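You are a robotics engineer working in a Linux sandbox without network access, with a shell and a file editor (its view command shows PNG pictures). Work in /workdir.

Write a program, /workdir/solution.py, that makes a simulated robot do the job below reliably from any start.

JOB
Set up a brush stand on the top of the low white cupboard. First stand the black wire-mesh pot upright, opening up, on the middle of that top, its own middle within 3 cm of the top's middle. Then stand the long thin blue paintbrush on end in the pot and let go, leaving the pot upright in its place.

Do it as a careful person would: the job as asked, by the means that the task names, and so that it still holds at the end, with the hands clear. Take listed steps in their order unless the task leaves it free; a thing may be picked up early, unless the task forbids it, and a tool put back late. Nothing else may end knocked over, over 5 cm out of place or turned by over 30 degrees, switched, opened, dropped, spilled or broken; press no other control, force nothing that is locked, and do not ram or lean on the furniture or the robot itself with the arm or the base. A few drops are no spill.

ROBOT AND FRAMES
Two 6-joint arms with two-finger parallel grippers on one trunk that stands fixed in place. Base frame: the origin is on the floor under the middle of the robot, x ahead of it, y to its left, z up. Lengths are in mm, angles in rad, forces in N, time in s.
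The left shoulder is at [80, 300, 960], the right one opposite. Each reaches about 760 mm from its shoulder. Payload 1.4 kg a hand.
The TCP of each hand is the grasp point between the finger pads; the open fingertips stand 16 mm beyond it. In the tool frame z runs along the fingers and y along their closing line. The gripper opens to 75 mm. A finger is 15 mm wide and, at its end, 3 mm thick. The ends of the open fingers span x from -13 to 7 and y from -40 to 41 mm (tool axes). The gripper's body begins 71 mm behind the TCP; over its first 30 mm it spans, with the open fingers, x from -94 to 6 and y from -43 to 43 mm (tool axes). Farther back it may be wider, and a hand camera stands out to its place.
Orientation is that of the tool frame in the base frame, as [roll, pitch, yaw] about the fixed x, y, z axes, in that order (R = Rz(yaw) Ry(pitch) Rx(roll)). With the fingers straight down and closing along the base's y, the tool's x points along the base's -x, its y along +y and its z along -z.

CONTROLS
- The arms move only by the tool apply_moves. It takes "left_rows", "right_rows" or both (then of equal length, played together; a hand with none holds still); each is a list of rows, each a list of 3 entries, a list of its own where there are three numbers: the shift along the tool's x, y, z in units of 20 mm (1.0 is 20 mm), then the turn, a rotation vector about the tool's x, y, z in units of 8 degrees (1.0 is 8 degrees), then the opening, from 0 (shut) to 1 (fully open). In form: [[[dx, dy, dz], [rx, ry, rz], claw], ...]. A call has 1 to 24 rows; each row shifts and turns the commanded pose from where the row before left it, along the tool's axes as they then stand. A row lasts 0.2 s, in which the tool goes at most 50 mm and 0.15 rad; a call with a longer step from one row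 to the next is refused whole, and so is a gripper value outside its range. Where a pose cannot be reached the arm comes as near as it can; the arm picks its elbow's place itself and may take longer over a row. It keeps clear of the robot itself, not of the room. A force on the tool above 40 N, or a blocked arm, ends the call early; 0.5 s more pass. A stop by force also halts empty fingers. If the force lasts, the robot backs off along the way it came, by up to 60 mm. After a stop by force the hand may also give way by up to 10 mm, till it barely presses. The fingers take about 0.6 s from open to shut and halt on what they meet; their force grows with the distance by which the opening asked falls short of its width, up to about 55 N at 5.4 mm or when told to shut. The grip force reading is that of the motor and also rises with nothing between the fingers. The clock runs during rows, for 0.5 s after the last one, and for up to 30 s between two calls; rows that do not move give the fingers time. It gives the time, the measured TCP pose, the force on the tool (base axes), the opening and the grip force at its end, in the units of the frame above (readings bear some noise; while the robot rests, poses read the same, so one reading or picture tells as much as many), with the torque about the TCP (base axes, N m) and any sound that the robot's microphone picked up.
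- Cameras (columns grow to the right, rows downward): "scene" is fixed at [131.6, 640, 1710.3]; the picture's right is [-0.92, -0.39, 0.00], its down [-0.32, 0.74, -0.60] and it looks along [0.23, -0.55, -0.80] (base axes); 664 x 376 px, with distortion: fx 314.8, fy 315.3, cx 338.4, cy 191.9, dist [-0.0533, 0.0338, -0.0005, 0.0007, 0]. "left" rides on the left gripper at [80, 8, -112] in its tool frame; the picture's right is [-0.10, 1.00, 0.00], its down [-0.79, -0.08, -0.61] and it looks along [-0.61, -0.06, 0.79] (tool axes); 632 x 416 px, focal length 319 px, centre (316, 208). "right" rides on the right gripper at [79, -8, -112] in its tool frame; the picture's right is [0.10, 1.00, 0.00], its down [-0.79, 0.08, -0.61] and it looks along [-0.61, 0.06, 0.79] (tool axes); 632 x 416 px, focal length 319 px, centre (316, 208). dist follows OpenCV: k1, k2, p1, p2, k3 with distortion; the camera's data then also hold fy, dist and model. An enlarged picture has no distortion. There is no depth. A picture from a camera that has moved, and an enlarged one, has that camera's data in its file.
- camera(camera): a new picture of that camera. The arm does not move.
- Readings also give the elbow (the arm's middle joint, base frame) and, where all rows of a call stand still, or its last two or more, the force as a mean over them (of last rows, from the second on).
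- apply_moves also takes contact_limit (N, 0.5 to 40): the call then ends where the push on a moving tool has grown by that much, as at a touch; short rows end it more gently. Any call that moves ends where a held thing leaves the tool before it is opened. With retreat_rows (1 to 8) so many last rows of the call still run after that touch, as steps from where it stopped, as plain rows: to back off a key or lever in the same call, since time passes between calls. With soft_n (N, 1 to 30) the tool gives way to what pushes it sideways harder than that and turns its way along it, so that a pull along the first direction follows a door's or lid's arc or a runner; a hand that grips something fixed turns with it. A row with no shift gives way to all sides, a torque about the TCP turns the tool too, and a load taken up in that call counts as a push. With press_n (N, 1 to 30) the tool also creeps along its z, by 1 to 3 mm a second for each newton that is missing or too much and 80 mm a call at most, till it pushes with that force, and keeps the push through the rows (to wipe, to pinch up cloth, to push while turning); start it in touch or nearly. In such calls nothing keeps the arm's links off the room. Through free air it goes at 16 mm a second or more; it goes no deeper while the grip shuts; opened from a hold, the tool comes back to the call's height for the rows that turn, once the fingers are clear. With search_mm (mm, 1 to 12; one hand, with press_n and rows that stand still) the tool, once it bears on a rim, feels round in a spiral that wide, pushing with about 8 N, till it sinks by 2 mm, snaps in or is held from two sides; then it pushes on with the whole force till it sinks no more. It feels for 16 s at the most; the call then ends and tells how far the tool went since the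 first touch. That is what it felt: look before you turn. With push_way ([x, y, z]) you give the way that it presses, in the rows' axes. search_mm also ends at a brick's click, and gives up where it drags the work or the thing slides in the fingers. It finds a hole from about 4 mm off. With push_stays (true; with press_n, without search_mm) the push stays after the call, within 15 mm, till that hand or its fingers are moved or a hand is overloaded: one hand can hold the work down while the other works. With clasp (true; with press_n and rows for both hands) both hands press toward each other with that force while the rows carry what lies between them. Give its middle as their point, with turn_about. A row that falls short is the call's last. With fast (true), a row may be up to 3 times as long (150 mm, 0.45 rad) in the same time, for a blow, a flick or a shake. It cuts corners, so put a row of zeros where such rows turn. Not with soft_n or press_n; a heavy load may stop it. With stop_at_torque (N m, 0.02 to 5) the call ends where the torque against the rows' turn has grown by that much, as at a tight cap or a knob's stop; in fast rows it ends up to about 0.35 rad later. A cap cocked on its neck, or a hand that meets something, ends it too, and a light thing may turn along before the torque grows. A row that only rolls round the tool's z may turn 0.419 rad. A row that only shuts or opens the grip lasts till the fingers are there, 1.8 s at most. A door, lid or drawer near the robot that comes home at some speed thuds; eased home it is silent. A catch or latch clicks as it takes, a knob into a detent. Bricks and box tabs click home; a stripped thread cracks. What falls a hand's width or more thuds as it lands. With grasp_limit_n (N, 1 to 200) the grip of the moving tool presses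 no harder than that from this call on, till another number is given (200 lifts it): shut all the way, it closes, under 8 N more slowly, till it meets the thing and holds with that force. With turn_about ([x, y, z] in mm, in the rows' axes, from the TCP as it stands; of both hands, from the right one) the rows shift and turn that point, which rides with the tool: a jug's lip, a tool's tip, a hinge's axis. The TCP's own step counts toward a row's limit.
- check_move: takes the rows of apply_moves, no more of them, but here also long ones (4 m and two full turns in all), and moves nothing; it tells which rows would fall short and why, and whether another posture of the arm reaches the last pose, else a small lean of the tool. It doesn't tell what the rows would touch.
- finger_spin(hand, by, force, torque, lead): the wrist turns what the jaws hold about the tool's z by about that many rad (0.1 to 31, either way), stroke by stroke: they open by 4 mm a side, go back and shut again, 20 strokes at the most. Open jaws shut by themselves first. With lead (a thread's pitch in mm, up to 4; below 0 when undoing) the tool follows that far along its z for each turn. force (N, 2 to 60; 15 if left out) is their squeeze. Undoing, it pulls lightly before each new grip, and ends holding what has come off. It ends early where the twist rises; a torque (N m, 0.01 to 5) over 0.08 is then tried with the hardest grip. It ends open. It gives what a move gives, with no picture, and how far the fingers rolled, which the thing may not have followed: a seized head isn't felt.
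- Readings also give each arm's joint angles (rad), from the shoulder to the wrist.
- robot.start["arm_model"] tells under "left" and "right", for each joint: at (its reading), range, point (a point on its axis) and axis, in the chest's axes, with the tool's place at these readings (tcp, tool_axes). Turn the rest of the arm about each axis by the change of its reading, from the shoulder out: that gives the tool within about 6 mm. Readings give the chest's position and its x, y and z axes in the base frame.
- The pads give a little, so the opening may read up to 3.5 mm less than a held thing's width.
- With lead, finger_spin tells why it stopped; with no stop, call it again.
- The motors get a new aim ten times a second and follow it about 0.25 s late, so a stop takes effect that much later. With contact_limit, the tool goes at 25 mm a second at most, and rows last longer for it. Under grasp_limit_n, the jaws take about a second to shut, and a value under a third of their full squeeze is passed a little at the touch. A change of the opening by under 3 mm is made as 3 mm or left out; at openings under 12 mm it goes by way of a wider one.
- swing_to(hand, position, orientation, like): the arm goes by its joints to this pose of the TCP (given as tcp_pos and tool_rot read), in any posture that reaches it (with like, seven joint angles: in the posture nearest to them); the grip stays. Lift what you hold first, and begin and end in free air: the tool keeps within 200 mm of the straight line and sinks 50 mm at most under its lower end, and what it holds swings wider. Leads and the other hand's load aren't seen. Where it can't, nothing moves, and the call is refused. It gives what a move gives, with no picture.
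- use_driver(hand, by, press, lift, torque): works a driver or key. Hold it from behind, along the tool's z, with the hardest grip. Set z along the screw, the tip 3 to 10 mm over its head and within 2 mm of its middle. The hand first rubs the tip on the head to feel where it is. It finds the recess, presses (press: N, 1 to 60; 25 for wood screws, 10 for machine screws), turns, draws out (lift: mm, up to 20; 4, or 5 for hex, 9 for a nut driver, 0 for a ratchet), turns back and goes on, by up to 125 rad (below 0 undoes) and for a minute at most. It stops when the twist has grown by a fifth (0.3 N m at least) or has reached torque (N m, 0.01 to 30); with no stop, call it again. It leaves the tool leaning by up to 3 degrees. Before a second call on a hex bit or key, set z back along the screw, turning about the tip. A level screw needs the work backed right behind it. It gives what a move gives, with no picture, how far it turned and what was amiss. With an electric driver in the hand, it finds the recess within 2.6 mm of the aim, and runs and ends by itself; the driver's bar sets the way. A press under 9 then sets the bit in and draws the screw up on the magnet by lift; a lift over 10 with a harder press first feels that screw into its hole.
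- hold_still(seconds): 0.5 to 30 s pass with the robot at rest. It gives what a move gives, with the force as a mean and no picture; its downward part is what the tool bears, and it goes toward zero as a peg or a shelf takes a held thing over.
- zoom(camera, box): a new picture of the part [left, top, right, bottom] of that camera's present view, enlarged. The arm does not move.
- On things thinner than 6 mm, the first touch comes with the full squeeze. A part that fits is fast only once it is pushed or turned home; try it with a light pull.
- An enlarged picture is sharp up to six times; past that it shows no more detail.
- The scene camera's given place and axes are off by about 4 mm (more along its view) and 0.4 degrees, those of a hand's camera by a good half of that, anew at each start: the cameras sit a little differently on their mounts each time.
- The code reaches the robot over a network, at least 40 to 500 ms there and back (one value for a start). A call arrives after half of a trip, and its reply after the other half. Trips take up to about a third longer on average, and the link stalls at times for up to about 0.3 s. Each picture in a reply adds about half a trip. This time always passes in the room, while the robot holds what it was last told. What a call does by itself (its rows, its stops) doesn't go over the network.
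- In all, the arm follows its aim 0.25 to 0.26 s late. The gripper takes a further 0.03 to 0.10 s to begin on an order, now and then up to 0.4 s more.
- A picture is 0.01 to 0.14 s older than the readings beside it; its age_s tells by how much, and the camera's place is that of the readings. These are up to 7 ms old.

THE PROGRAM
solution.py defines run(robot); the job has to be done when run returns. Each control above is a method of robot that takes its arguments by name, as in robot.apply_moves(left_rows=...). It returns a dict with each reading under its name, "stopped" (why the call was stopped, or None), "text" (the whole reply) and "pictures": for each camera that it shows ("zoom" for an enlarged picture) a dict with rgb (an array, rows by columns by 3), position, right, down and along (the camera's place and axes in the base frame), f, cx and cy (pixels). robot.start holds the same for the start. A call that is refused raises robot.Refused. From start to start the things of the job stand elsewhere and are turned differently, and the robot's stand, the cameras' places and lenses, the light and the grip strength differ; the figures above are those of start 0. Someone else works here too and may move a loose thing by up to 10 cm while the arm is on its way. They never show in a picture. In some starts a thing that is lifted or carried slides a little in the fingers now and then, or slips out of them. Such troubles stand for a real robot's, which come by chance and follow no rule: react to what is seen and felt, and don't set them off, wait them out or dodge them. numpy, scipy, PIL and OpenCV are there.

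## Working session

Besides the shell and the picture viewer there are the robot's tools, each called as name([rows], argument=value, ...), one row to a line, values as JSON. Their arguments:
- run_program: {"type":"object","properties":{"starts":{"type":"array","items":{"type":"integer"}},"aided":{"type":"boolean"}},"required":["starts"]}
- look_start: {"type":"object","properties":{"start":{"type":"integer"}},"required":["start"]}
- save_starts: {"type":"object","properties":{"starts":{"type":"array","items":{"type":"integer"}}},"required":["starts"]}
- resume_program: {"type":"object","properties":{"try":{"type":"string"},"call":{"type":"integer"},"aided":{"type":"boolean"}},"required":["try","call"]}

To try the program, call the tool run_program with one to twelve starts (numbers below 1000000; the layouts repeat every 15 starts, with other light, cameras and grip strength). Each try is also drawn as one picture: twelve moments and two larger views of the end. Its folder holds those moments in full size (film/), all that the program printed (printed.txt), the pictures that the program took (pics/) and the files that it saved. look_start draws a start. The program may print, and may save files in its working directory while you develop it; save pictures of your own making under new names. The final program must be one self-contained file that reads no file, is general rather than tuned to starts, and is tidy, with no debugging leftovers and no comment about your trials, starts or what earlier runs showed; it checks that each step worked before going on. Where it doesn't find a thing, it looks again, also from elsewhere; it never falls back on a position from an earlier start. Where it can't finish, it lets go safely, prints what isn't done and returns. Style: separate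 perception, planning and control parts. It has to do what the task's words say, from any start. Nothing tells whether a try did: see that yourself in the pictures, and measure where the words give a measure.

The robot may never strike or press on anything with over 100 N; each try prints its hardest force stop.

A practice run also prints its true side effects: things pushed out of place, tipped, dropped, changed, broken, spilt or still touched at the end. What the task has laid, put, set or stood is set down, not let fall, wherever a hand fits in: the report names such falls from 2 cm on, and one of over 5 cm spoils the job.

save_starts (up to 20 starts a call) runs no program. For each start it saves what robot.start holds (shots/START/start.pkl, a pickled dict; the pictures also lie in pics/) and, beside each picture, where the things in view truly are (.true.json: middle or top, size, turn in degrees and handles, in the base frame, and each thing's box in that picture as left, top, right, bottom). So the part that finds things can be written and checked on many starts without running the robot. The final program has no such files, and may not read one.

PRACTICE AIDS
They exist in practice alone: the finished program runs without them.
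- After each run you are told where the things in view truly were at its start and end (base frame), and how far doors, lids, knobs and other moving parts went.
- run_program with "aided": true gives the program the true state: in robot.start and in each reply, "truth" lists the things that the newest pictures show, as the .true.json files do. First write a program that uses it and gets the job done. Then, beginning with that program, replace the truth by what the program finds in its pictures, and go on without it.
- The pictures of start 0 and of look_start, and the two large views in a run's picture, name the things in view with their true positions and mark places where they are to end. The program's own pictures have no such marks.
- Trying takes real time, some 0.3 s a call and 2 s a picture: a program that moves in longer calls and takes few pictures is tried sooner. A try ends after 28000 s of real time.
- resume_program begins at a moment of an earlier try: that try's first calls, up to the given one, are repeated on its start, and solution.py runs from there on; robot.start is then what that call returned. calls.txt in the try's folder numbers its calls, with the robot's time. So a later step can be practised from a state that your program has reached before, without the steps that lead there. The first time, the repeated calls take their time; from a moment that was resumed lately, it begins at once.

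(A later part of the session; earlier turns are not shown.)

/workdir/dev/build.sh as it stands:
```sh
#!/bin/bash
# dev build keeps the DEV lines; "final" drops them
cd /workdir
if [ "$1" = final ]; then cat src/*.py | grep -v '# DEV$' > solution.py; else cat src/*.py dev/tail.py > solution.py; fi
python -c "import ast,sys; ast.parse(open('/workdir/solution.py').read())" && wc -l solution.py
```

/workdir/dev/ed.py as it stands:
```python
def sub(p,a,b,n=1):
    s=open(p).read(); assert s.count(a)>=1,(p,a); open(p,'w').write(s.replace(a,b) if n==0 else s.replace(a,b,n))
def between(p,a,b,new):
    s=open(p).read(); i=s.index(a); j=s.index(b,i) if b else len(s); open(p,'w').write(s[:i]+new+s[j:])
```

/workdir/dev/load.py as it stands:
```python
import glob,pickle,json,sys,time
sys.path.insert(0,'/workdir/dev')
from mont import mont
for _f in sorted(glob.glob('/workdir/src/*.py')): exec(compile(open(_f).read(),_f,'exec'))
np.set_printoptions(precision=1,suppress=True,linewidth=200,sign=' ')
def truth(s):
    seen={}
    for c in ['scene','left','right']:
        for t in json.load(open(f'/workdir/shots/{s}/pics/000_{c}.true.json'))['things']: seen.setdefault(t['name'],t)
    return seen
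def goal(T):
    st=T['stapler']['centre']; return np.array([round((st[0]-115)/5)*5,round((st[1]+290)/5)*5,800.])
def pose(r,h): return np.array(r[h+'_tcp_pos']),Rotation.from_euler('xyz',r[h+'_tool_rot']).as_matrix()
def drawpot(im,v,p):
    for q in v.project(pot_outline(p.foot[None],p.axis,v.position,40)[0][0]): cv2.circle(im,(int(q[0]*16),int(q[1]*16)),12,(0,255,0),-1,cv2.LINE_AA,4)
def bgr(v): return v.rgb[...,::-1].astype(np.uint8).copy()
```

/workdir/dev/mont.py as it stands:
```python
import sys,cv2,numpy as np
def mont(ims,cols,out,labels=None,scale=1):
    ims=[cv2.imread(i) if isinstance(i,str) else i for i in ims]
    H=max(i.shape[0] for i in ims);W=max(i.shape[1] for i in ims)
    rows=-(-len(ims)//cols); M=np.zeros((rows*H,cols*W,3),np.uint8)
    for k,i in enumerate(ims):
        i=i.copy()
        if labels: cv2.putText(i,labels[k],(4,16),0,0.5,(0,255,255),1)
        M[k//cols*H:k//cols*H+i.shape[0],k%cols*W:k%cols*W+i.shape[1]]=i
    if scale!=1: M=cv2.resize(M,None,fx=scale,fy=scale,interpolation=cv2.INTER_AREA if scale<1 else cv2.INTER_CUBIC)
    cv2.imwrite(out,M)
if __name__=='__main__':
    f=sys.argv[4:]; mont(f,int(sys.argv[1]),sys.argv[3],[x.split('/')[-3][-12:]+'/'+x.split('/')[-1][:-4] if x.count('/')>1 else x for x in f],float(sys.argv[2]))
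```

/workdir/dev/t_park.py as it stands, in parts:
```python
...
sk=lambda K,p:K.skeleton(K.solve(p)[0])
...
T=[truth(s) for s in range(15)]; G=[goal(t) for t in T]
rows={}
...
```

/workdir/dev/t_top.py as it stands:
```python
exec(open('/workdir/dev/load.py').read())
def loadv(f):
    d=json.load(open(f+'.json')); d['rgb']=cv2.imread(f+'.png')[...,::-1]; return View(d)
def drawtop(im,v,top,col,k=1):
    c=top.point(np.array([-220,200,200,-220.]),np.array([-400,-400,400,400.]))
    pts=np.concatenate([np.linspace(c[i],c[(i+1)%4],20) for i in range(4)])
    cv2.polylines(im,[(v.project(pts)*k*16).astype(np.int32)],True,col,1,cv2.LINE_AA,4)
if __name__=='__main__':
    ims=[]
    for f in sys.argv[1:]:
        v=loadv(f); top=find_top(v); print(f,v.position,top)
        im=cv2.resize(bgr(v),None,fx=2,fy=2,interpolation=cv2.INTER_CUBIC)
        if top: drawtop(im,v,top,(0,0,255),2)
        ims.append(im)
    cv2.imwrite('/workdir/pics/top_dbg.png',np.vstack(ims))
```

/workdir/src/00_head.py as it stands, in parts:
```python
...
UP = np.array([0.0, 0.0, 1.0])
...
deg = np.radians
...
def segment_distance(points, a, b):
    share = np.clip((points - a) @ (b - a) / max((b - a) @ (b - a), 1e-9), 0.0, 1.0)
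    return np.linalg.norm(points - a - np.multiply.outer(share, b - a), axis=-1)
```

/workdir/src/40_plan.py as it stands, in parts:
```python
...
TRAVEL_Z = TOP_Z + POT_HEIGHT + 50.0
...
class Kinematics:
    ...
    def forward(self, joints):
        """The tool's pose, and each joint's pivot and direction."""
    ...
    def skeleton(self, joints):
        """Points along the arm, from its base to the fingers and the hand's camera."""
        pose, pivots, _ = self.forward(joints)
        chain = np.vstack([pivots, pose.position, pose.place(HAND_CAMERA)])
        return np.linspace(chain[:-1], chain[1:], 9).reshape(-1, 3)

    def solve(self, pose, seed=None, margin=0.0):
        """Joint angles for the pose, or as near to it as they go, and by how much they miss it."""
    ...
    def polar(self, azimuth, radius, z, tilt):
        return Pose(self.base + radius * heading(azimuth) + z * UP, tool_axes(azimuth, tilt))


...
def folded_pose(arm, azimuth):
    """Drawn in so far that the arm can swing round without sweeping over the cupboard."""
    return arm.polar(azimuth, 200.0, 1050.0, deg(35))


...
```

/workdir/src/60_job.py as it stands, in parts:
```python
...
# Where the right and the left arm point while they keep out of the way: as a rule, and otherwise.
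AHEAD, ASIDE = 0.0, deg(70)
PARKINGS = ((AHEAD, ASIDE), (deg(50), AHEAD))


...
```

```bash
cd /workdir; cat >> dev/t_park.py <<'E'
s=236
for az in range(-90,131,20):
    k=sk(KL,folded_pose(KL,deg(az))); print(az,[round(segment_distance(k,rows[s],p).min()) for p in (np.array(T[s%15]['pen pot']['centre']),G[s%15]+49*UP)], KL.forward(KL.solve(folded_pose(KL,deg(az)))[0])[1][2:4].round().tolist())
k=KL.skeleton(KL.home); print('home',[round(segment_distance(k,rows[s],p).min()) for p in (np.array(T[s%15]['pen pot']['centre']),G[s%15]+49*UP)])
for az in (0,30,70):
    k=sk(KL,KL.polar(deg(az),180.,TRAVEL_Z,deg(10))); print('low',az,[round(segment_distance(k,rows[s],p).min()) for p in (np.array(T[s%15]['pen pot']['centre']),G[s%15]+49*UP)])
E
python dev/t_park.py | tail -16; python dev/t_top.py 2>/dev/null; python dev/mont.py 2 1.5 pics/m.png shots/236/pics/000_scene.png shots/231/pics/000_scene.png shots/216/pics/000_scene.png shots/203/pics/000_scene.png
```

```text
-90 [105, 111] [[60.0, 434.0, 1174.0], [60.0, 202.0, 1272.0]]
-70 [146, 153] [[14.0, 426.0, 1174.0], [94.0, 208.0, 1272.0]]
-50 [173, 195] [[-26.0, 403.0, 1174.0], [123.0, 225.0, 1272.0]]
-30 [104, 146] [[-56.0, 367.0, 1174.0], [145.0, 251.0, 1272.0]]
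-10 [49, 81] [[-72.0, 323.0, 1174.0], [157.0, 283.0, 1272.0]]
10 [17, 29] [[-72.0, 277.0, 1174.0], [157.0, 317.0, 1272.0]]
30 [8, 17] [[-56.0, 233.0, 1174.0], [145.0, 349.0, 1272.0]]
50 [13, 28] [[-26.0, 197.0, 1174.0], [123.0, 375.0, 1272.0]]
70 [26, 53] [[14.0, 174.0, 1174.0], [94.0, 392.0, 1272.0]]
90 [68, 82] [[60.0, 166.0, 1174.0], [60.0, 398.0, 1272.0]]
110 [122, 133] [[106.0, 174.0, 1174.0], [26.0, 392.0, 1272.0]]
130 [174, 192] [[146.0, 197.0, 1174.0], [-3.0, 375.0, 1272.0]]
home [67, 10]
low 0 [14, 55]
low 30 [25, 6]
low 70 [39, 32]
```

View /workdir/pics/m.png

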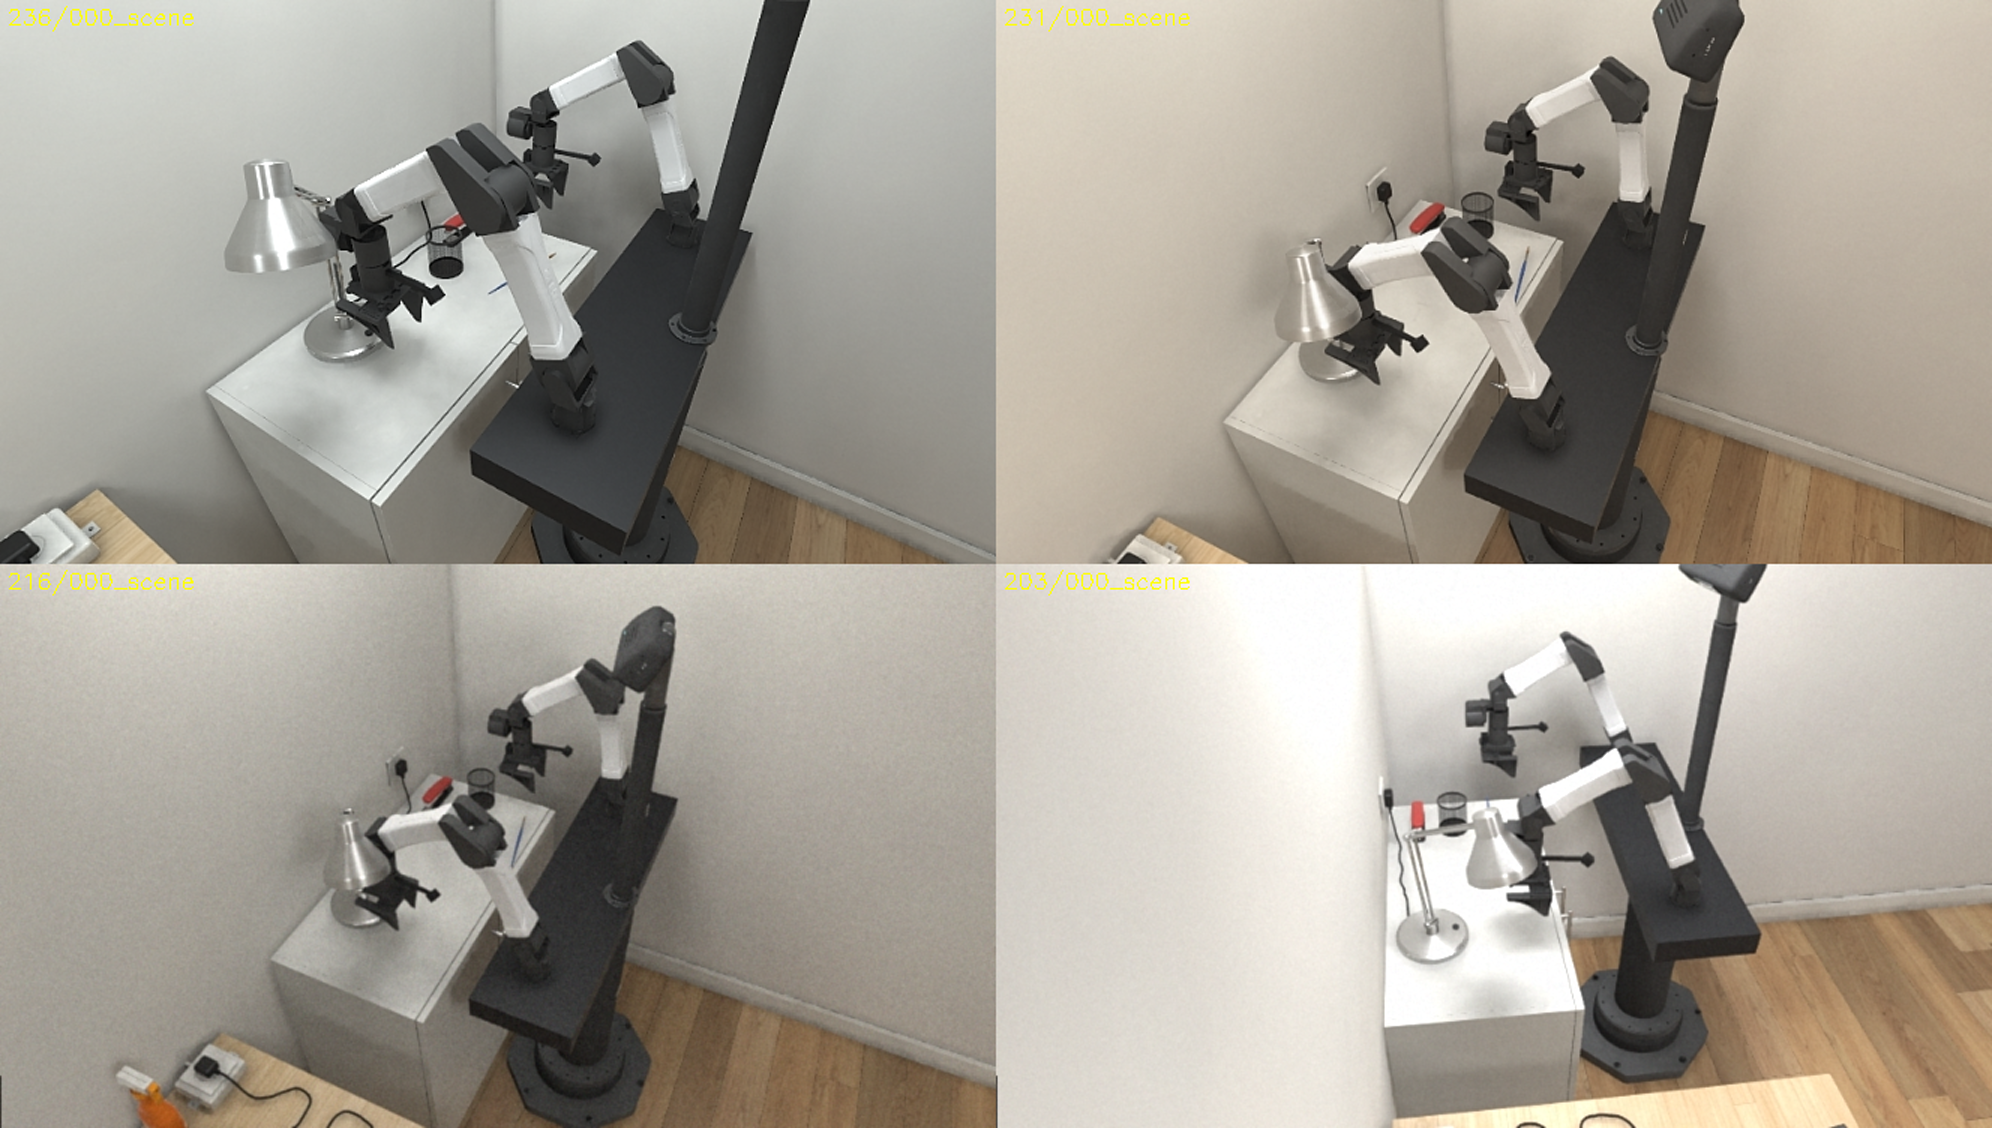

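```bash
cd /workdir; python - <<'E'
exec(open('dev/ed.py').read())
J='src/60_job.py'
sub(J,'''AHEAD, ASIDE = 0.0, deg(70)
PARKINGS = ((AHEAD, ASIDE), (deg(50), AHEAD))
''','''AHEAD, ASIDE = 0.0, deg(70)
PARKINGS = ((AHEAD, ASIDE), (deg(50), deg(-40)))
''')
E
python dev/t_park.py | head -13; dev/build.sh
```

```text
[True, True]
202 [  22. -362. 1766.] [[15, 59, 170], [5, 193, 92]]
30 [ -17. -335. 1701.] [[3, 93, 121], [5, 190, 63]]
207 [ -11. -317. 1768.] [[9, 179, 55], [8, 235, 96]]
222 [  33. -307. 1796.] [[4, 189, 75], [4, 247, 116]]
215 [ -91. -238. 1763.] [[25, 84, 100], [32, 248, 77]]
110 [-111. -237. 1749.] [[25, 84, 91], [33, 246, 71]]
239 [ 141. -117. 1904.] [[82, 170, 131], [40, 348, 182]]
26 [ 103.  -79. 2276.] [[79, 304, 190], [72, 362, 200]]
13 [   53.    32.  1931.] [[85, 263, 177], [91, 346, 175]]
219 [  244.    46.  1978.] [[105, 327, 236], [90, 403, 273]]
236 [-117.  789. 1486.] [[26, 26, 138], [53, 53, 179]]
11 91
1401 solution.py
```

run_program(starts=[110,202,207,215,222,236,203,239,216,219,231,228])

```text
start 110: the program ran to its end; ended at 156 s after 74 calls; force stops 0; side effects: none; picture: runs/016_start110/film.png
truly, at the start (base frame, mm): pen pot middle [521.0, -201.0, 849.0], turned -15.0 degrees; craft cupboard top top [515.0, 100.0, 800.0], turned -90.0 degrees; fine brush middle [399.0, -186.0, 805.0], turned 72.0 degrees; desk lamp switch middle [551.0, 244.0, 822.0], slid to -0.0 (shut 0.0, open 2.0); desk lamp middle [540.0, 329.0, 1028.0], turned -140.0 degrees; stapler arm middle [630.0, -191.0, 841.0], turned to -0.0 degrees (shut 0.0, open 9.0); stapler middle [630.0, -190.0, 816.0], turned -90.0 degrees; desk lamp plug middle [708.0, -120.0, 950.0], turned -90.0 degrees; desk lamp cord middle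 [680.0, -10.0, 821.0]
truly, at the end (base frame, mm): pen pot middle [527.0, 104.0, 849.0], turned 12.0 degrees; craft cupboard top top [515.0, 100.0, 800.0], turned -90.0 degrees; fine brush middle [550.0, 123.0, 897.0], turned 42.0 degrees; stapler arm middle [630.0, -191.0, 841.0], turned to -0.0 degrees (shut 0.0, open 9.0); stapler middle [630.0, -190.0, 816.0], turned -90.0 degrees; desk lamp plug middle [708.0, -120.0, 950.0], turned -90.0 degrees
truly, parts that move: desk lamp switch slides from 0 (shut) to 2 (open) mm: -0 at the start, -0 to -0 on the way, -0 at the end; stapler arm turns from 0 (shut) to 9 (open) degrees: -0 at the start, -0 to -0 on the way, -0 at the end; right craft cupboard door turns from 0 (shut) to 108 (open) degrees: 0 at the start, 0 to 0 on the way, 0 at the end
The pot is 298 mm from the middle of the top.
The pot is 13 mm from the middle of the top.
The pot is 13 mm from the middle of the top.
Done: the pot stands on the middle of the top with the brush in it.

start 202: the program ran to its end; ended at 320 s after 166 calls; force stops 0; side effects: none; picture: runs/016_start202/film.png
truly, at the start (base frame, mm): pen pot middle [546.0, -169.0, 849.0], turned 103.0 degrees; craft cupboard top top [515.0, 100.0, 800.0], turned -90.0 degrees; fine brush middle [416.0, -100.0, 805.0], turned -119.0 degrees; desk lamp switch middle [551.0, 244.0, 822.0], slid to -0.0 (shut 0.0, open 2.0); desk lamp middle [540.0, 329.0, 1028.0], turned -140.0 degrees; stapler arm middle [630.0, -191.0, 841.0], turned to -0.0 degrees (shut 0.0, open 9.0); stapler middle [630.0, -190.0, 816.0], turned -90.0 degrees; desk lamp plug middle [708.0, -120.0, 950.0], turned -90.0 degrees; desk lamp cord middle [680.0, -10.0, 821.0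]
truly, at the end (base frame, mm): pen pot middle [516.0, 101.0, 849.0], turned 111.0 degrees; craft cupboard top top [515.0, 100.0, 800.0], turned -90.0 degrees; fine brush middle [536.0, 123.0, 897.0], turned 35.0 degrees; stapler arm middle [630.0, -191.0, 841.0], turned to -0.0 degrees (shut 0.0, open 9.0); stapler middle [630.0, -190.0, 816.0], turned -90.0 degrees; desk lamp plug middle [708.0, -120.0, 950.0], turned -90.0 degrees
truly, parts that move: desk lamp switch slides from 0 (shut) to 2 (open) mm: -0 at the start, -0 to -0 on the way, -0 at the end; stapler arm turns from 0 (shut) to 9 (open) degrees: -0 at the start, -0 to -0 on the way, -0 at the end; right craft cupboard door turns from 0 (shut) to 108 (open) degrees: 0 at the start, 0 to 0 on the way, 0 at the end
The pot is 271 mm from the middle of the top.
Setback: the pot is no longer where it was.
The pot is 219 mm from the middle of the top.
 100.2 r go<move_pot to [537, 69, 919] err [0, -128, 8] Fz 0 w 0.0 lag [11.1, 18.5, -28.9, 12.6, -0.7, -0.5] ['stopped in row 6 (right hand): the held thing left the tool; the commanded pose is now the measured one']
Setback: the right arm was stopped: stopped in row 6 (right hand): the held thing left the tool; the commanded pose is now the measured one.
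The pot is 144 mm from the middle of the top.
 140.2 r go<move_pot to [538, 71, 920] err [4, -75, 14] Fz 0 w 0.0 lag [6.4, 12.7, -18.7, 8.5, -0.5, 0.2] ['stopped in row 4 (right hand): the held thing left the tool; the commanded pose is now the measured one']
Setback: the right arm was stopped: stopped in row 4 (right hand): the held thing left the tool; the commanded pose is now the measured one.
The pot is 120 mm from the middle of the top.
 169.8 r go<move_pot to [538, 71, 923] err [19, -104, 18] Fz 0 w 0.0 lag [9.8, 13.9, -20.2, 9.7, 0.5, 0.5] ['stopped in row 2 (right hand): the held thing left the tool; the commanded pose is now the measured one']
Setback: the right arm was stopped: stopped in row 2 (right hand): the held thing left the tool; the commanded pose is now the measured one.
The pot is 118 mm from the middle of the top.
The pot is 2 mm from the middle of the top.
The pot is 2 mm from the middle of the top.
Done: the pot stands on the middle of the top with the brush in it.

start 207: the program ran to its end; ended at 140 s after 80 calls; force stops 0; side effects: none; picture: runs/016_start207/film.png
truly, at the start (base frame, mm): pen pot middle [467.0, 30.0, 849.0], turned -3.0 degrees; craft cupboard top top [515.0, 150.0, 800.0], turned -90.0 degrees; fine brush middle [365.0, -146.0, 805.0], turned 110.0 degrees; desk lamp switch middle [551.0, 294.0, 822.0], slid to -0.0 (shut 0.0, open 2.0); desk lamp middle [540.0, 379.0, 1028.0], turned -140.0 degrees; stapler middle [630.0, -140.0, 816.0], turned -90.0 degrees; stapler arm middle [630.0, -141.0, 841.0], turned to -0.0 degrees (shut 0.0, open 9.0); desk lamp plug middle [708.0, -70.0, 950.0], turned -90.0 degrees; desk lamp cord middle [680.0, 40.0, 821.0]
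truly, at the end (base frame, mm): pen pot middle [518.0, 153.0, 849.0], turned -10.0 degrees; craft cupboard top top [515.0, 150.0, 800.0], turned -90.0 degrees; fine brush middle [536.0, 176.0, 896.0], turned 50.0 degrees; stapler arm middle [630.0, -141.0, 841.0], turned to -0.0 degrees (shut 0.0, open 9.0); stapler middle [630.0, -140.0, 816.0], turned -90.0 degrees
truly, parts that move: desk lamp switch slides from 0 (shut) to 2 (open) mm: -0 at the start, -0 to -0 on the way, -0 at the end; stapler arm turns from 0 (shut) to 9 (open) degrees: -0 at the start, -0 to -0 on the way, -0 at the end; right craft cupboard door turns from 0 (shut) to 108 (open) degrees: 0 at the start, 0 to 0 on the way, 0 at the end
The pot is 132 mm from the middle of the top.
Setback: the pot is no longer where it was.
The pot is 101 mm from the middle of the top.
The pot is 4 mm from the middle of the top.
The pot is 4 mm from the middle of the top.
Done: the pot stands on the middle of the top with the brush in it.

start 215: the program ran to its end; ended at 145 s after 70 calls; force stops 0; side effects: none; picture: runs/016_start215/film.png
truly, at the start (base frame, mm): pen pot middle [521.0, -201.0, 849.0], turned -15.0 degrees; craft cupboard top top [515.0, 100.0, 800.0], turned -90.0 degrees; fine brush middle [399.0, -186.0, 805.0], turned 72.0 degrees; desk lamp middle [540.0, 329.0, 1028.0], turned -140.0 degrees; desk lamp switch middle [551.0, 244.0, 822.0], slid to -0.0 (shut 0.0, open 2.0); stapler arm middle [630.0, -191.0, 841.0], turned to -0.0 degrees (shut 0.0, open 9.0); stapler middle [630.0, -190.0, 816.0], turned -90.0 degrees; desk lamp plug middle [708.0, -120.0, 950.0], turned -90.0 degrees; desk lamp cord middle [680.0, -10.0, 821.0]
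truly, at the end (base frame, mm): pen pot middle [513.0, 110.0, 849.0], turned 13.0 degrees; craft cupboard top top [515.0, 100.0, 800.0], turned -90.0 degrees; fine brush middle [535.0, 130.0, 897.0], turned 42.0 degrees; stapler arm middle [630.0, -191.0, 841.0], turned to -0.0 degrees (shut 0.0, open 9.0); stapler middle [630.0, -190.0, 816.0], turned -90.0 degrees; desk lamp plug middle [708.0, -120.0, 950.0], turned -90.0 degrees
truly, parts that move: desk lamp switch slides from 0 (shut) to 2 (open) mm: -0 at the start, -0 to -0 on the way, -0 at the end; stapler arm turns from 0 (shut) to 9 (open) degrees: -0 at the start, -0 to -0 on the way, -0 at the end; right craft cupboard door turns from 0 (shut) to 108 (open) degrees: 0 at the start, 0 to 0 on the way, 0 at the end
The pot is 300 mm from the middle of the top.
The pot is 11 mm from the middle of the top.
The pot is 11 mm from the middle of the top.
Done: the pot stands on the middle of the top with the brush in it.

start 222: the program ran to its end; ended at 154 s after 74 calls; force stops 0; side effects: none; picture: runs/016_start222/film.png
truly, at the start (base frame, mm): pen pot middle [467.0, 30.0, 849.0], turned -3.0 degrees; craft cupboard top top [515.0, 150.0, 800.0], turned -90.0 degrees; fine brush middle [365.0, -146.0, 805.0], turned 110.0 degrees; desk lamp switch middle [551.0, 294.0, 822.0], slid to -0.0 (shut 0.0, open 2.0); desk lamp middle [540.0, 379.0, 1028.0], turned -140.0 degrees; stapler middle [630.0, -140.0, 816.0], turned -90.0 degrees; stapler arm middle [630.0, -141.0, 841.0], turned to -0.0 degrees (shut 0.0, open 9.0); desk lamp plug middle [708.0, -70.0, 950.0], turned -90.0 degrees; desk lamp cord middle [680.0, 40.0, 821.0]
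truly, at the end (base frame, mm): pen pot middle [514.0, 155.0, 849.0], turned 4.0 degrees; craft cupboard top top [515.0, 150.0, 800.0], turned -90.0 degrees; fine brush middle [530.0, 180.0, 897.0], turned 49.0 degrees; stapler arm middle [630.0, -141.0, 841.0], turned to -0.0 degrees (shut 0.0, open 9.0); stapler middle [630.0, -140.0, 816.0], turned -90.0 degrees
truly, parts that move: desk lamp switch slides from 0 (shut) to 2 (open) mm: -0 at the start, -0 to -0 on the way, -0 at the end; stapler arm turns from 0 (shut) to 9 (open) degrees: -0 at the start, -0 to -0 on the way, -0 at the end; right craft cupboard door turns from 0 (shut) to 108 (open) degrees: 0 at the start, 0 to 0 on the way, 0 at the end
The pot is 131 mm from the middle of the top.
The pot is 3 mm from the middle of the top.
The pot is 3 mm from the middle of the top.
Done: the pot stands on the middle of the top with the brush in it.

start 236: the program ran to its end; ended at 244 s after 113 calls; force stops 0; side effects: none; picture: runs/016_start236/film.png
truly, at the start (base frame, mm): pen pot middle [520.0, 16.0, 849.0], turned 150.0 degrees; craft cupboard top top [465.0, 150.0, 800.0], turned -90.0 degrees; fine brush middle [353.0, -63.0, 805.0], turned -105.0 degrees; desk lamp switch middle [501.0, 294.0, 822.0], slid to -0.0 (shut 0.0, open 2.0); desk lamp middle [490.0, 379.0, 1028.0], turned -140.0 degrees; stapler middle [580.0, -140.0, 816.0], turned -90.0 degrees; stapler arm middle [580.0, -141.0, 841.0], turned to -0.0 degrees (shut 0.0, open 9.0); desk lamp cord middle [630.0, 40.0, 821.0]
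truly, at the end (base frame, mm): pen pot middle [472.0, 157.0, 849.0], turned 163.0 degrees; craft cupboard top top [465.0, 150.0, 800.0], turned -90.0 degrees; fine brush middle [486.0, 184.0, 897.0], turned 58.0 degrees; stapler arm middle [580.0, -141.0, 841.0], turned to -0.0 degrees (shut 0.0, open 9.0); stapler middle [580.0, -140.0, 816.0], turned -90.0 degrees; desk lamp plug middle [658.0, -70.0, 950.0], turned -90.0 degrees; desk lamp middle [490.0, 379.0, 1028.0], turned -140.0 degrees
truly, parts that move: desk lamp switch slides from 0 (shut) to 2 (open) mm: -0 at the start, -0 to -0 on the way, -0 at the end; stapler arm turns from 0 (shut) to 9 (open) degrees: -0 at the start, -0 to -0 on the way, -0 at the end; right craft cupboard door turns from 0 (shut) to 108 (open) degrees: 0 at the start, 0 to 0 on the way, 0 at the end
The pot is 142 mm from the middle of the top.
The pot is 10 mm from the middle of the top.
The pot is 11 mm from the middle of the top.
Done: the pot stands on the middle of the top with the brush in it.

start 203: the program ran to its end; ended at 141 s after 83 calls; force stops 0; side effects: none; picture: runs/016_start203/film.png
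truly, at the start (base frame, mm): pen pot middle [583.0, -121.0, 849.0], turned -129.0 degrees; craft cupboard top top [565.0, 150.0, 800.0], turned -90.0 degrees; fine brush middle [476.0, -158.0, 805.0], turned 90.0 degrees; desk lamp switch middle [601.0, 294.0, 822.0], slid to -0.0 (shut 0.0, open 2.0); desk lamp middle [590.0, 379.0, 1028.0], turned -140.0 degrees; stapler middle [680.0, -140.0, 816.0], turned -90.0 degrees; stapler arm middle [680.0, -141.0, 841.0], turned to -0.0 degrees (shut 0.0, open 9.0); desk lamp plug middle [758.0, -70.0, 950.0], turned -90.0 degrees; desk lamp cord middle [730.0, 40.0, 821.0]
truly, at the end (base frame, mm): pen pot middle [565.0, 148.0, 849.0], turned -100.0 degrees; craft cupboard top top [565.0, 150.0, 800.0], turned -90.0 degrees; fine brush middle [584.0, 171.0, 897.0], turned 44.0 degrees; stapler arm middle [680.0, -141.0, 841.0], turned to -0.0 degrees (shut 0.0, open 9.0); stapler middle [680.0, -140.0, 816.0], turned -90.0 degrees
truly, parts that move: desk lamp switch slides from 0 (shut) to 2 (open) mm: -0 at the start, -0 to -0 on the way, -0 at the end; stapler arm turns from 0 (shut) to 9 (open) degrees: -0 at the start, -0 to -0 on the way, -0 at the end; right craft cupboard door turns from 0 (shut) to 108 (open) degrees: 0 at the start, 0 to 0 on the way, 0 at the end
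The pot is 274 mm from the middle of the top.
The pot is 2 mm from the middle of the top.
The pot is 1 mm from the middle of the top.
Done: the pot stands on the middle of the top with the brush in it.

start 239: the program ran to its end; ended at 166 s after 102 calls; force stops 0; side effects: none; picture: runs/016_start239/film.png
truly, at the start (base frame, mm): pen pot middle [465.0, -137.0, 849.0], turned 17.0 degrees; craft cupboard top top [465.0, 150.0, 800.0], turned -90.0 degrees; fine brush middle [366.0, -22.0, 805.0], turned -87.0 degrees; desk lamp switch middle [501.0, 294.0, 822.0], slid to -0.0 (shut 0.0, open 2.0); desk lamp middle [490.0, 379.0, 1028.0], turned -140.0 degrees; stapler middle [580.0, -140.0, 816.0], turned -90.0 degrees; stapler arm middle [580.0, -141.0, 841.0], turned to -0.0 degrees (shut 0.0, open 9.0); desk lamp plug middle [658.0, -70.0, 950.0], turned -90.0 degrees; desk lamp cord middle [630.0, 40.0, 821.0]
truly, at the end (base frame, mm): pen pot middle [470.0, 150.0, 849.0], turned 32.0 degrees; craft cupboard top top [465.0, 150.0, 800.0], turned -90.0 degrees; fine brush middle [486.0, 175.0, 897.0], turned 49.0 degrees; stapler arm middle [580.0, -141.0, 841.0], turned to -0.0 degrees (shut 0.0, open 9.0); stapler middle [580.0, -140.0, 816.0], turned -90.0 degrees; desk lamp plug middle [658.0, -70.0, 950.0], turned -90.0 degrees; desk lamp middle [490.0, 379.0, 1028.0], turned -140.0 degrees
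truly, parts that move: desk lamp switch slides from 0 (shut) to 2 (open) mm: -0 at the start, -0 to -0 on the way, -0 at the end; stapler arm turns from 0 (shut) to 9 (open) degrees: -0 at the start, -0 to -0 on the way, -0 at the end; right craft cupboard door turns from 0 (shut) to 108 (open) degrees: 0 at the start, 0 to 0 on the way, 0 at the end
The pot is 291 mm from the middle of the top.
Setback: the pot is no longer where it was.
The pot is 209 mm from the middle of the top.
The pot is 7 mm from the middle of the top.
The pot is 7 mm from the middle of the top.
Done: the pot stands on the middle of the top with the brush in it.

start 216: the program ran to its end; ended at 136 s after 80 calls; force stops 0; side effects: none; picture: runs/016_start216/film.png
truly, at the start (base frame, mm): pen pot middle [459.0, -239.0, 849.0], turned 40.0 degrees; craft cupboard top top [465.0, 100.0, 800.0], turned -90.0 degrees; fine brush middle [289.0, -124.0, 805.0], turned -77.0 degrees; desk lamp middle [490.0, 329.0, 1028.0], turned -140.0 degrees; desk lamp switch middle [501.0, 244.0, 822.0], slid to -0.0 (shut 0.0, open 2.0); stapler arm middle [580.0, -191.0, 841.0], turned to -0.0 degrees (shut 0.0, open 9.0); stapler middle [580.0, -190.0, 816.0], turned -90.0 degrees; desk lamp plug middle [658.0, -120.0, 950.0], turned -90.0 degrees; desk lamp cord middle [630.0, -10.0, 821.0]
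truly, at the end (base frame, mm): pen pot middle [471.0, 99.0, 849.0], turned 76.0 degrees; craft cupboard top top [465.0, 100.0, 800.0], turned -90.0 degrees; fine brush middle [487.0, 123.0, 897.0], turned 49.0 degrees; stapler arm middle [580.0, -191.0, 841.0], turned to -0.0 degrees (shut 0.0, open 9.0); stapler middle [580.0, -190.0, 816.0], turned -90.0 degrees; desk lamp plug middle [658.0, -120.0, 950.0], turned -90.0 degrees
truly, parts that move: desk lamp switch slides from 0 (shut) to 2 (open) mm: -0 at the start, -0 to -0 on the way, -0 at the end; stapler arm turns from 0 (shut) to 9 (open) degrees: -0 at the start, -0 to -0 on the way, -0 at the end; right craft cupboard door turns from 0 (shut) to 108 (open) degrees: 0 at the start, 0 to 0 on the way, 0 at the end
The pot is 341 mm from the middle of the top.
The pot is 6 mm from the middle of the top.
The pot is 6 mm from the middle of the top.
Done: the pot stands on the middle of the top with the brush in it.

start 219: the program ran to its end; ended at 168 s after 81 calls; force stops 0; side effects: none; picture: runs/016_start219/film.png
truly, at the start (base frame, mm): pen pot middle [564.0, -14.0, 849.0], turned 115.0 degrees; craft cupboard top top [565.0, 100.0, 800.0], turned -90.0 degrees; fine brush middle [406.0, -85.0, 805.0], turned 108.0 degrees; desk lamp switch middle [601.0, 244.0, 822.0], slid to -0.0 (shut 0.0, open 2.0); desk lamp middle [590.0, 329.0, 1028.0], turned -140.0 degrees; stapler arm middle [680.0, -191.0, 841.0], turned to -0.0 degrees (shut 0.0, open 9.0); stapler middle [680.0, -190.0, 816.0], turned -90.0 degrees; desk lamp plug middle [758.0, -120.0, 950.0], turned -90.0 degrees; desk lamp cord middle [730.0, -10.0, 821.0]; left craft cupboard door middle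 [354.0, 299.0, 441.0], turned to 0.0 degrees (shut 0.0, open 108.0)
truly, at the end (base frame, mm): pen pot middle [568.0, 102.0, 849.0], turned 115.0 degrees; craft cupboard top top [565.0, 100.0, 800.0], turned -90.0 degrees; fine brush middle [587.0, 124.0, 897.0], turned 42.0 degrees; stapler arm middle [680.0, -191.0, 841.0], turned to -0.0 degrees (shut 0.0, open 9.0); stapler middle [680.0, -190.0, 816.0], turned -90.0 degrees
truly, parts that move: desk lamp switch slides from 0 (shut) to 2 (open) mm: -0 at the start, -0 to -0 on the way, -0 at the end; stapler arm turns from 0 (shut) to 9 (open) degrees: -0 at the start, -0 to -0 on the way, -0 at the end; left craft cupboard door turns from 0 (shut) to 108 (open) degrees: 0 at the start, 0 to 0 on the way, 0 at the end; right craft cupboard door turns from 0 (shut) to 108 (open) degrees: 0 at the start, 0 to 0 on the way, 0 at the end
The pot is 114 mm from the middle of the top.
Setback: the pot is no longer where it was.
The pot is 37 mm from the middle of the top.
The pot is 4 mm from the middle of the top.
The pot is 4 mm from the middle of the top.
Done: the pot stands on the middle of the top with the brush in it.

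start 231: the program ran to its end; ended at 164 s after 77 calls; force stops 0; side effects: none; picture: runs/016_start231/film.png
truly, at the start (base frame, mm): pen pot middle [459.0, -239.0, 849.0], turned 40.0 degrees; craft cupboard top top [465.0, 100.0, 800.0], turned -90.0 degrees; fine brush middle [289.0, -124.0, 805.0], turned -77.0 degrees; desk lamp middle [490.0, 329.0, 1028.0], turned -140.0 degrees; desk lamp switch middle [501.0, 244.0, 822.0], slid to -0.0 (shut 0.0, open 2.0); stapler arm middle [580.0, -191.0, 841.0], turned to -0.0 degrees (shut 0.0, open 9.0); stapler middle [580.0, -190.0, 816.0], turned -90.0 degrees; desk lamp cord middle [630.0, -10.0, 821.0]; desk lamp plug middle [658.0, -120.0, 950.0], turned -90.0 degrees
truly, at the end (base frame, mm): pen pot middle [474.0, 94.0, 849.0], turned 71.0 degrees; craft cupboard top top [465.0, 100.0, 800.0], turned -90.0 degrees; fine brush middle [489.0, 119.0, 897.0], turned 51.0 degrees; stapler arm middle [580.0, -191.0, 841.0], turned to -0.0 degrees (shut 0.0, open 9.0); stapler middle [580.0, -190.0, 816.0], turned -90.0 degrees; desk lamp plug middle [658.0, -120.0, 950.0], turned -90.0 degrees
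truly, parts that move: desk lamp switch slides from 0 (shut) to 2 (open) mm: -0 at the start, -0 to -0 on the way, -0 at the end; stapler arm turns from 0 (shut) to 9 (open) degrees: -0 at the start, -0 to -0 on the way, -0 at the end; right craft cupboard door turns from 0 (shut) to 108 (open) degrees: 0 at the start, 0 to 0 on the way, 0 at the end
The pot is 337 mm from the middle of the top.
The pot is 9 mm from the middle of the top.
The pot is 9 mm from the middle of the top.
Done: the pot stands on the middle of the top with the brush in it.

start 228: the program ran to its end; ended at 139 s after 76 calls; force stops 0; side effects: none; picture: runs/016_start228/film.png
truly, at the start (base frame, mm): pen pot middle [460.0, -141.0, 849.0], turned 171.0 degrees; craft cupboard top top [515.0, 100.0, 800.0], turned -90.0 degrees; fine brush middle [388.0, -13.0, 805.0], turned 154.0 degrees; desk lamp middle [540.0, 329.0, 1028.0], turned -140.0 degrees; desk lamp switch middle [551.0, 244.0, 822.0], slid to -0.0 (shut 0.0, open 2.0); stapler arm middle [630.0, -191.0, 841.0], turned to -0.0 degrees (shut 0.0, open 9.0); stapler middle [630.0, -190.0, 816.0], turned -90.0 degrees; desk lamp plug middle [708.0, -120.0, 950.0], turned -90.0 degrees; desk lamp cord middle [680.0, -10.0, 821.0]
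truly, at the end (base frame, mm): pen pot middle [522.0, 101.0, 849.0], turned -173.0 degrees; craft cupboard top top [515.0, 100.0, 800.0], turned -90.0 degrees; fine brush middle [546.0, 119.0, 897.0], turned 43.0 degrees; stapler arm middle [630.0, -191.0, 841.0], turned to -0.0 degrees (shut 0.0, open 9.0); stapler middle [630.0, -190.0, 816.0], turned -90.0 degrees; desk lamp plug middle [708.0, -120.0, 950.0], turned -90.0 degrees
truly, parts that move: desk lamp switch slides from 0 (shut) to 2 (open) mm: -0 at the start, -0 to -0 on the way, -0 at the end; stapler arm turns from 0 (shut) to 9 (open) degrees: -0 at the start, -0 to -0 on the way, -0 at the end; right craft cupboard door turns from 0 (shut) to 108 (open) degrees: 0 at the start, 0 to 0 on the way, 0 at the end
The pot is 247 mm from the middle of the top.
Setback: the pot is no longer where it was.
The pot is 259 mm from the middle of the top.
The pot is 6 mm from the middle of the top.
The pot is 6 mm from the middle of the top.
Done: the pot stands on the middle of the top with the brush in it.
```

```bash
cd /workdir; for r in runs/016_*; do echo "== $r"; grep -h "^   top\|^   scene\|grasp\|held" $r/detail.txt | grep -v stopped | cut -c1-110; done
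```

```text
== runs/016_start110
   top [516.9 101.5 800. ] -0.5 0.546 0.209
   scene [12.5  0.6 -0. ] offset [-9.7 -0.8 -0. ]
   grasp Grasp(distance=np.float64(140.0), tilt=np.float64(0.0), sense=1) True
 125.1 l swing<watch_pot<measure_held<_measure_held<insert_brush to [345, 199, 1120] err [3, 3, -3] Fz -5 w 75
   held [148.4   0.   14.2] [-1.   -0.   -0.05]
   scene [13.  1.  0.] offset [-9.7 -0.9 -0. ]
== runs/016_start202
   top [514. 102. 800.] 0.0 0.826 0.317
   scene [  32.3 -269.3    0. ] offset [0.4 1.7 0. ]
   scene [   3.7 -219.     0. ] offset [-0.8  3.1  0. ]
   scene [   3.2 -144.4    0. ] offset [0.1 5.9 0. ]
   scene [  20.7 -118.4    0. ] offset [-0.3  3.   0. ]
   scene [  28.2 -114.4    0. ] offset [-0.8  4.7  0. ]
   scene [ 2.4 -0.2  0. ] offset [-1.4  6.3  0. ]
   grasp Grasp(distance=120.0, tilt=np.float64(0.0), sense=-1) False
   grasp Grasp(distance=np.float64(140.0), tilt=np.float64(0.0), sense=1) True
 290.4 l swing<watch_pot<measure_held<_measure_held<insert_brush to [340, 205, 1120] err [1, 1, -1] Fz -6 w 75
   held [145.5   5.9  16. ] [-1.   -0.   -0.03]
   scene [ 2.1 -0.3  0. ] offset [-0.1  6.2  0. ]
== runs/016_start203
   top [556.  131.5 800. ] -0.5 0.744 0.315
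   scene [  16.6 -273.4    0. ] offset [ 3.7 19.8 -0. ]
   scene [1.  1.2 0. ] offset [ 5.3 10.4 -0. ]
   grasp Grasp(distance=np.float64(140.0), tilt=np.float64(0.0), sense=1) True
 113.9 l swing<watch_pot<measure_held<_measure_held<insert_brush to [379, 222, 1120] err [-1, -1, -2] Fz -7 w 
   held [141.8  -2.   14.6] [-1.   -0.   -0.05]
   scene [0.6 0.8 0. ] offset [ 6.3  8.8 -0. ]
== runs/016_start207
   top [516. 152. 800.] 0.0 0.825 0.314
   scene [ -47.6 -122.7    0. ] offset [-2.   1.3 -0. ]
   scene [-88.2 -49.2   0. ] offset [-2.   1.3 -0. ]
   scene [3.8 1.7 0. ] offset [-2.8  0.7  0. ]
   grasp Grasp(distance=np.float64(140.0), tilt=np.float64(0.0), sense=1) True
 114.7 l swing<watch_pot<measure_held<_measure_held<insert_brush to [335, 236, 1120] err [1, 0, -1] Fz -6 w 75
   held [144.1  -6.1  16.6] [-1.    0.   -0.01]
   scene [3.4 1.1 0. ] offset [-0.6 -0.4  0. ]
== runs/016_start215
   top [515.2  96.5 800. ] 0.5 0.649 0.29
   scene [   8.7 -300.1    0. ] offset [-11.4   6.5  -0. ]
   scene [-1.4 10.8  0. ] offset [-9.  -0.6 -0. ]
   grasp Grasp(distance=np.float64(140.0), tilt=np.float64(0.0), sense=1) True
 116.3 l swing<watch_pot<measure_held<_measure_held<insert_brush to [331, 206, 1120] err [0, 0, 1] Fz -6 w 74.
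   held [146.5   2.   13.5] [-1.   -0.   -0.05]
   scene [-1.8 10.6  0. ] offset [-9.  -0.6 -0. ]
== runs/016_start216
   top [487.5  84.  800. ] 0.0 0.598 0.215
   scene [  -4.9 -341.3    0. ] offset [-16.9  27.9   0. ]
   scene [5.7 0.6 0. ] offset [-28.   32.5   0. ]
   grasp Grasp(distance=np.float64(140.0), tilt=np.float64(0.0), sense=1) True
 109.9 l swing<watch_pot<measure_held<_measure_held<insert_brush to [294, 220, 1120] err [1, 0, -2] Fz -6 w 75
   held [140.5  -6.1   9. ] [-1.   -0.    0.09]
   scene [5.6 0.7 0. ] offset [-26.8  30.5   0. ]
== runs/016_start219
   top [565.6 101.2 800. ] 0.0 0.826 0.314
   scene [  -0.3 -114.     0. ] offset [ 1.5 -0.5  0. ]
   scene [ 23.7 -28.1   0. ] offset [1.2 1.5 0. ]
   scene [3.8 0.6 0. ] offset [1.1 1.9 0. ]
   grasp Grasp(distance=np.float64(140.0), tilt=np.float64(0.0), sense=1) True
 134.1 l swing<watch_pot<measure_held<_measure_held<insert_brush to [392, 193, 1120] err [2, -1, 0] Fz 1 w 75.
   held [142.4  -6.1  46.5] [-0.98 -0.   -0.19]
   held [141.4  -8.3  44.8] [-0.98 -0.   -0.19]
   scene [3.8 0.6 0. ] offset [3.4 0.  0. ]
== runs/016_start222
   top [508. 152. 800.] 0.0 0.839 0.32
   scene [ -47.8 -122.4    0. ] offset [ 4.9  1.7 -0. ]
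   scene [0.3 3.4 0. ] offset [2.9 0.6 0. ]
   grasp Grasp(distance=np.float64(140.0), tilt=np.float64(0.0), sense=1) True
   grasp Grasp(distance=np.float64(140.0), tilt=np.float64(0.0), sense=1) True
 121.8 l swing<watch_pot<measure_held<_measure_held<insert_brush to [329, 239, 1120] err [0, 0, -3] Fz -6 w 74
   held [145.5  -6.1  17.1] [-1.   -0.   -0.02]
   scene [0.3 3.5 0. ] offset [ 5.1 -1.4  0. ]
== runs/016_start228
   top [510. 102. 800.] 0.0 0.679 0.241
   scene [ -56.5 -240.9    0. ] offset [14.2  1.4  0. ]
   scene [-107.7 -236.     0. ] offset [13.3  2.1  0. ]
   scene [ 5.9 -0.1  0. ] offset [11.8 10.2  0. ]
   grasp Grasp(distance=np.float64(140.0), tilt=np.float64(0.0), sense=1) True
 111.8 l swing<watch_pot<measure_held<_measure_held<insert_brush to [351, 206, 1120] err [0, -1, -1] Fz -5 w 7
   held [142.7  -6.1   9.5] [-1.   -0.    0.07]
   scene [ 6.  -0.1  0. ] offset [12.9  8.7  0. ]
== runs/016_start231
   top [464.5  93.7 800. ] 0.0 0.599 0.211
   scene [  -9. -337.    0.] offset [ 8.7 13.5  0. ]
   scene [ 7.8 -4.   0. ] offset [-2.9 21.9  0. ]
   grasp Grasp(distance=np.float64(140.0), tilt=np.float64(0.0), sense=1) True
   grasp Grasp(distance=np.float64(140.0), tilt=np.float64(0.0), sense=1) True
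 132.3 l swing<watch_pot<measure_held<_measure_held<insert_brush to [298, 215, 1120] err [0, 1, -3] Fz -5 w 75
   held [143.1  -6.1   9.5] [-1.  -0.   0.1]
   scene [ 7.7 -4.1  0. ] offset [-1.8 20.3  0. ]
== runs/016_start236
   top [462. 150. 800.] 0.0 0.472 0.167
   scene [  52.2 -131.5    0. ] offset [-5.1 -7.1 -0. ]
   scene [4.5 8.8 0. ] offset [-7.1 -9.6 -0. ]
   grasp Grasp(distance=120.0, tilt=np.float64(0.0), sense=-1) False
   grasp Grasp(distance=np.float64(140.0), tilt=np.float64(0.0), sense=1) True
 197.5 l swing<watch_pot<measure_held<_measure_held<insert_brush to [282, 243, 1120] err [3, 1, -4] Fz -7 w 74
   held [146.4  -8.2   3.9] [-1.   -0.    0.01]
   held [146.2  -6.1   1.7] [-1.    0.    0.01]
   scene [5.2 9.8 0. ] offset [ -7.1 -10.   -0. ]
== runs/016_start239
   top [455.4 164.  800. ] -0.5 0.896 0.327
   scene [ 2.000e-01 -2.915e+02  0.000e+00] offset [ 8.7 -3.7  0. ]
   scene [  12.2 -209.1    0. ] offset [ 8.7 -1.   0. ]
   scene [ 6.6 -3.1  0. ] offset [ 4.8 -0.3  0. ]
   grasp Grasp(distance=120.0, tilt=np.float64(0.0), sense=-1) False
   grasp Grasp(distance=np.float64(140.0), tilt=np.float64(0.0), sense=1) True
 141.3 l swing<watch_pot<measure_held<_measure_held<insert_brush to [287, 249, 1120] err [1, -1, -1] Fz -2 w 7
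   held [141.8  -0.   14.2] [-1.   -0.    0.03]
   scene [ 6.4 -3.1  0. ] offset [4.8 0.5 0. ]
```

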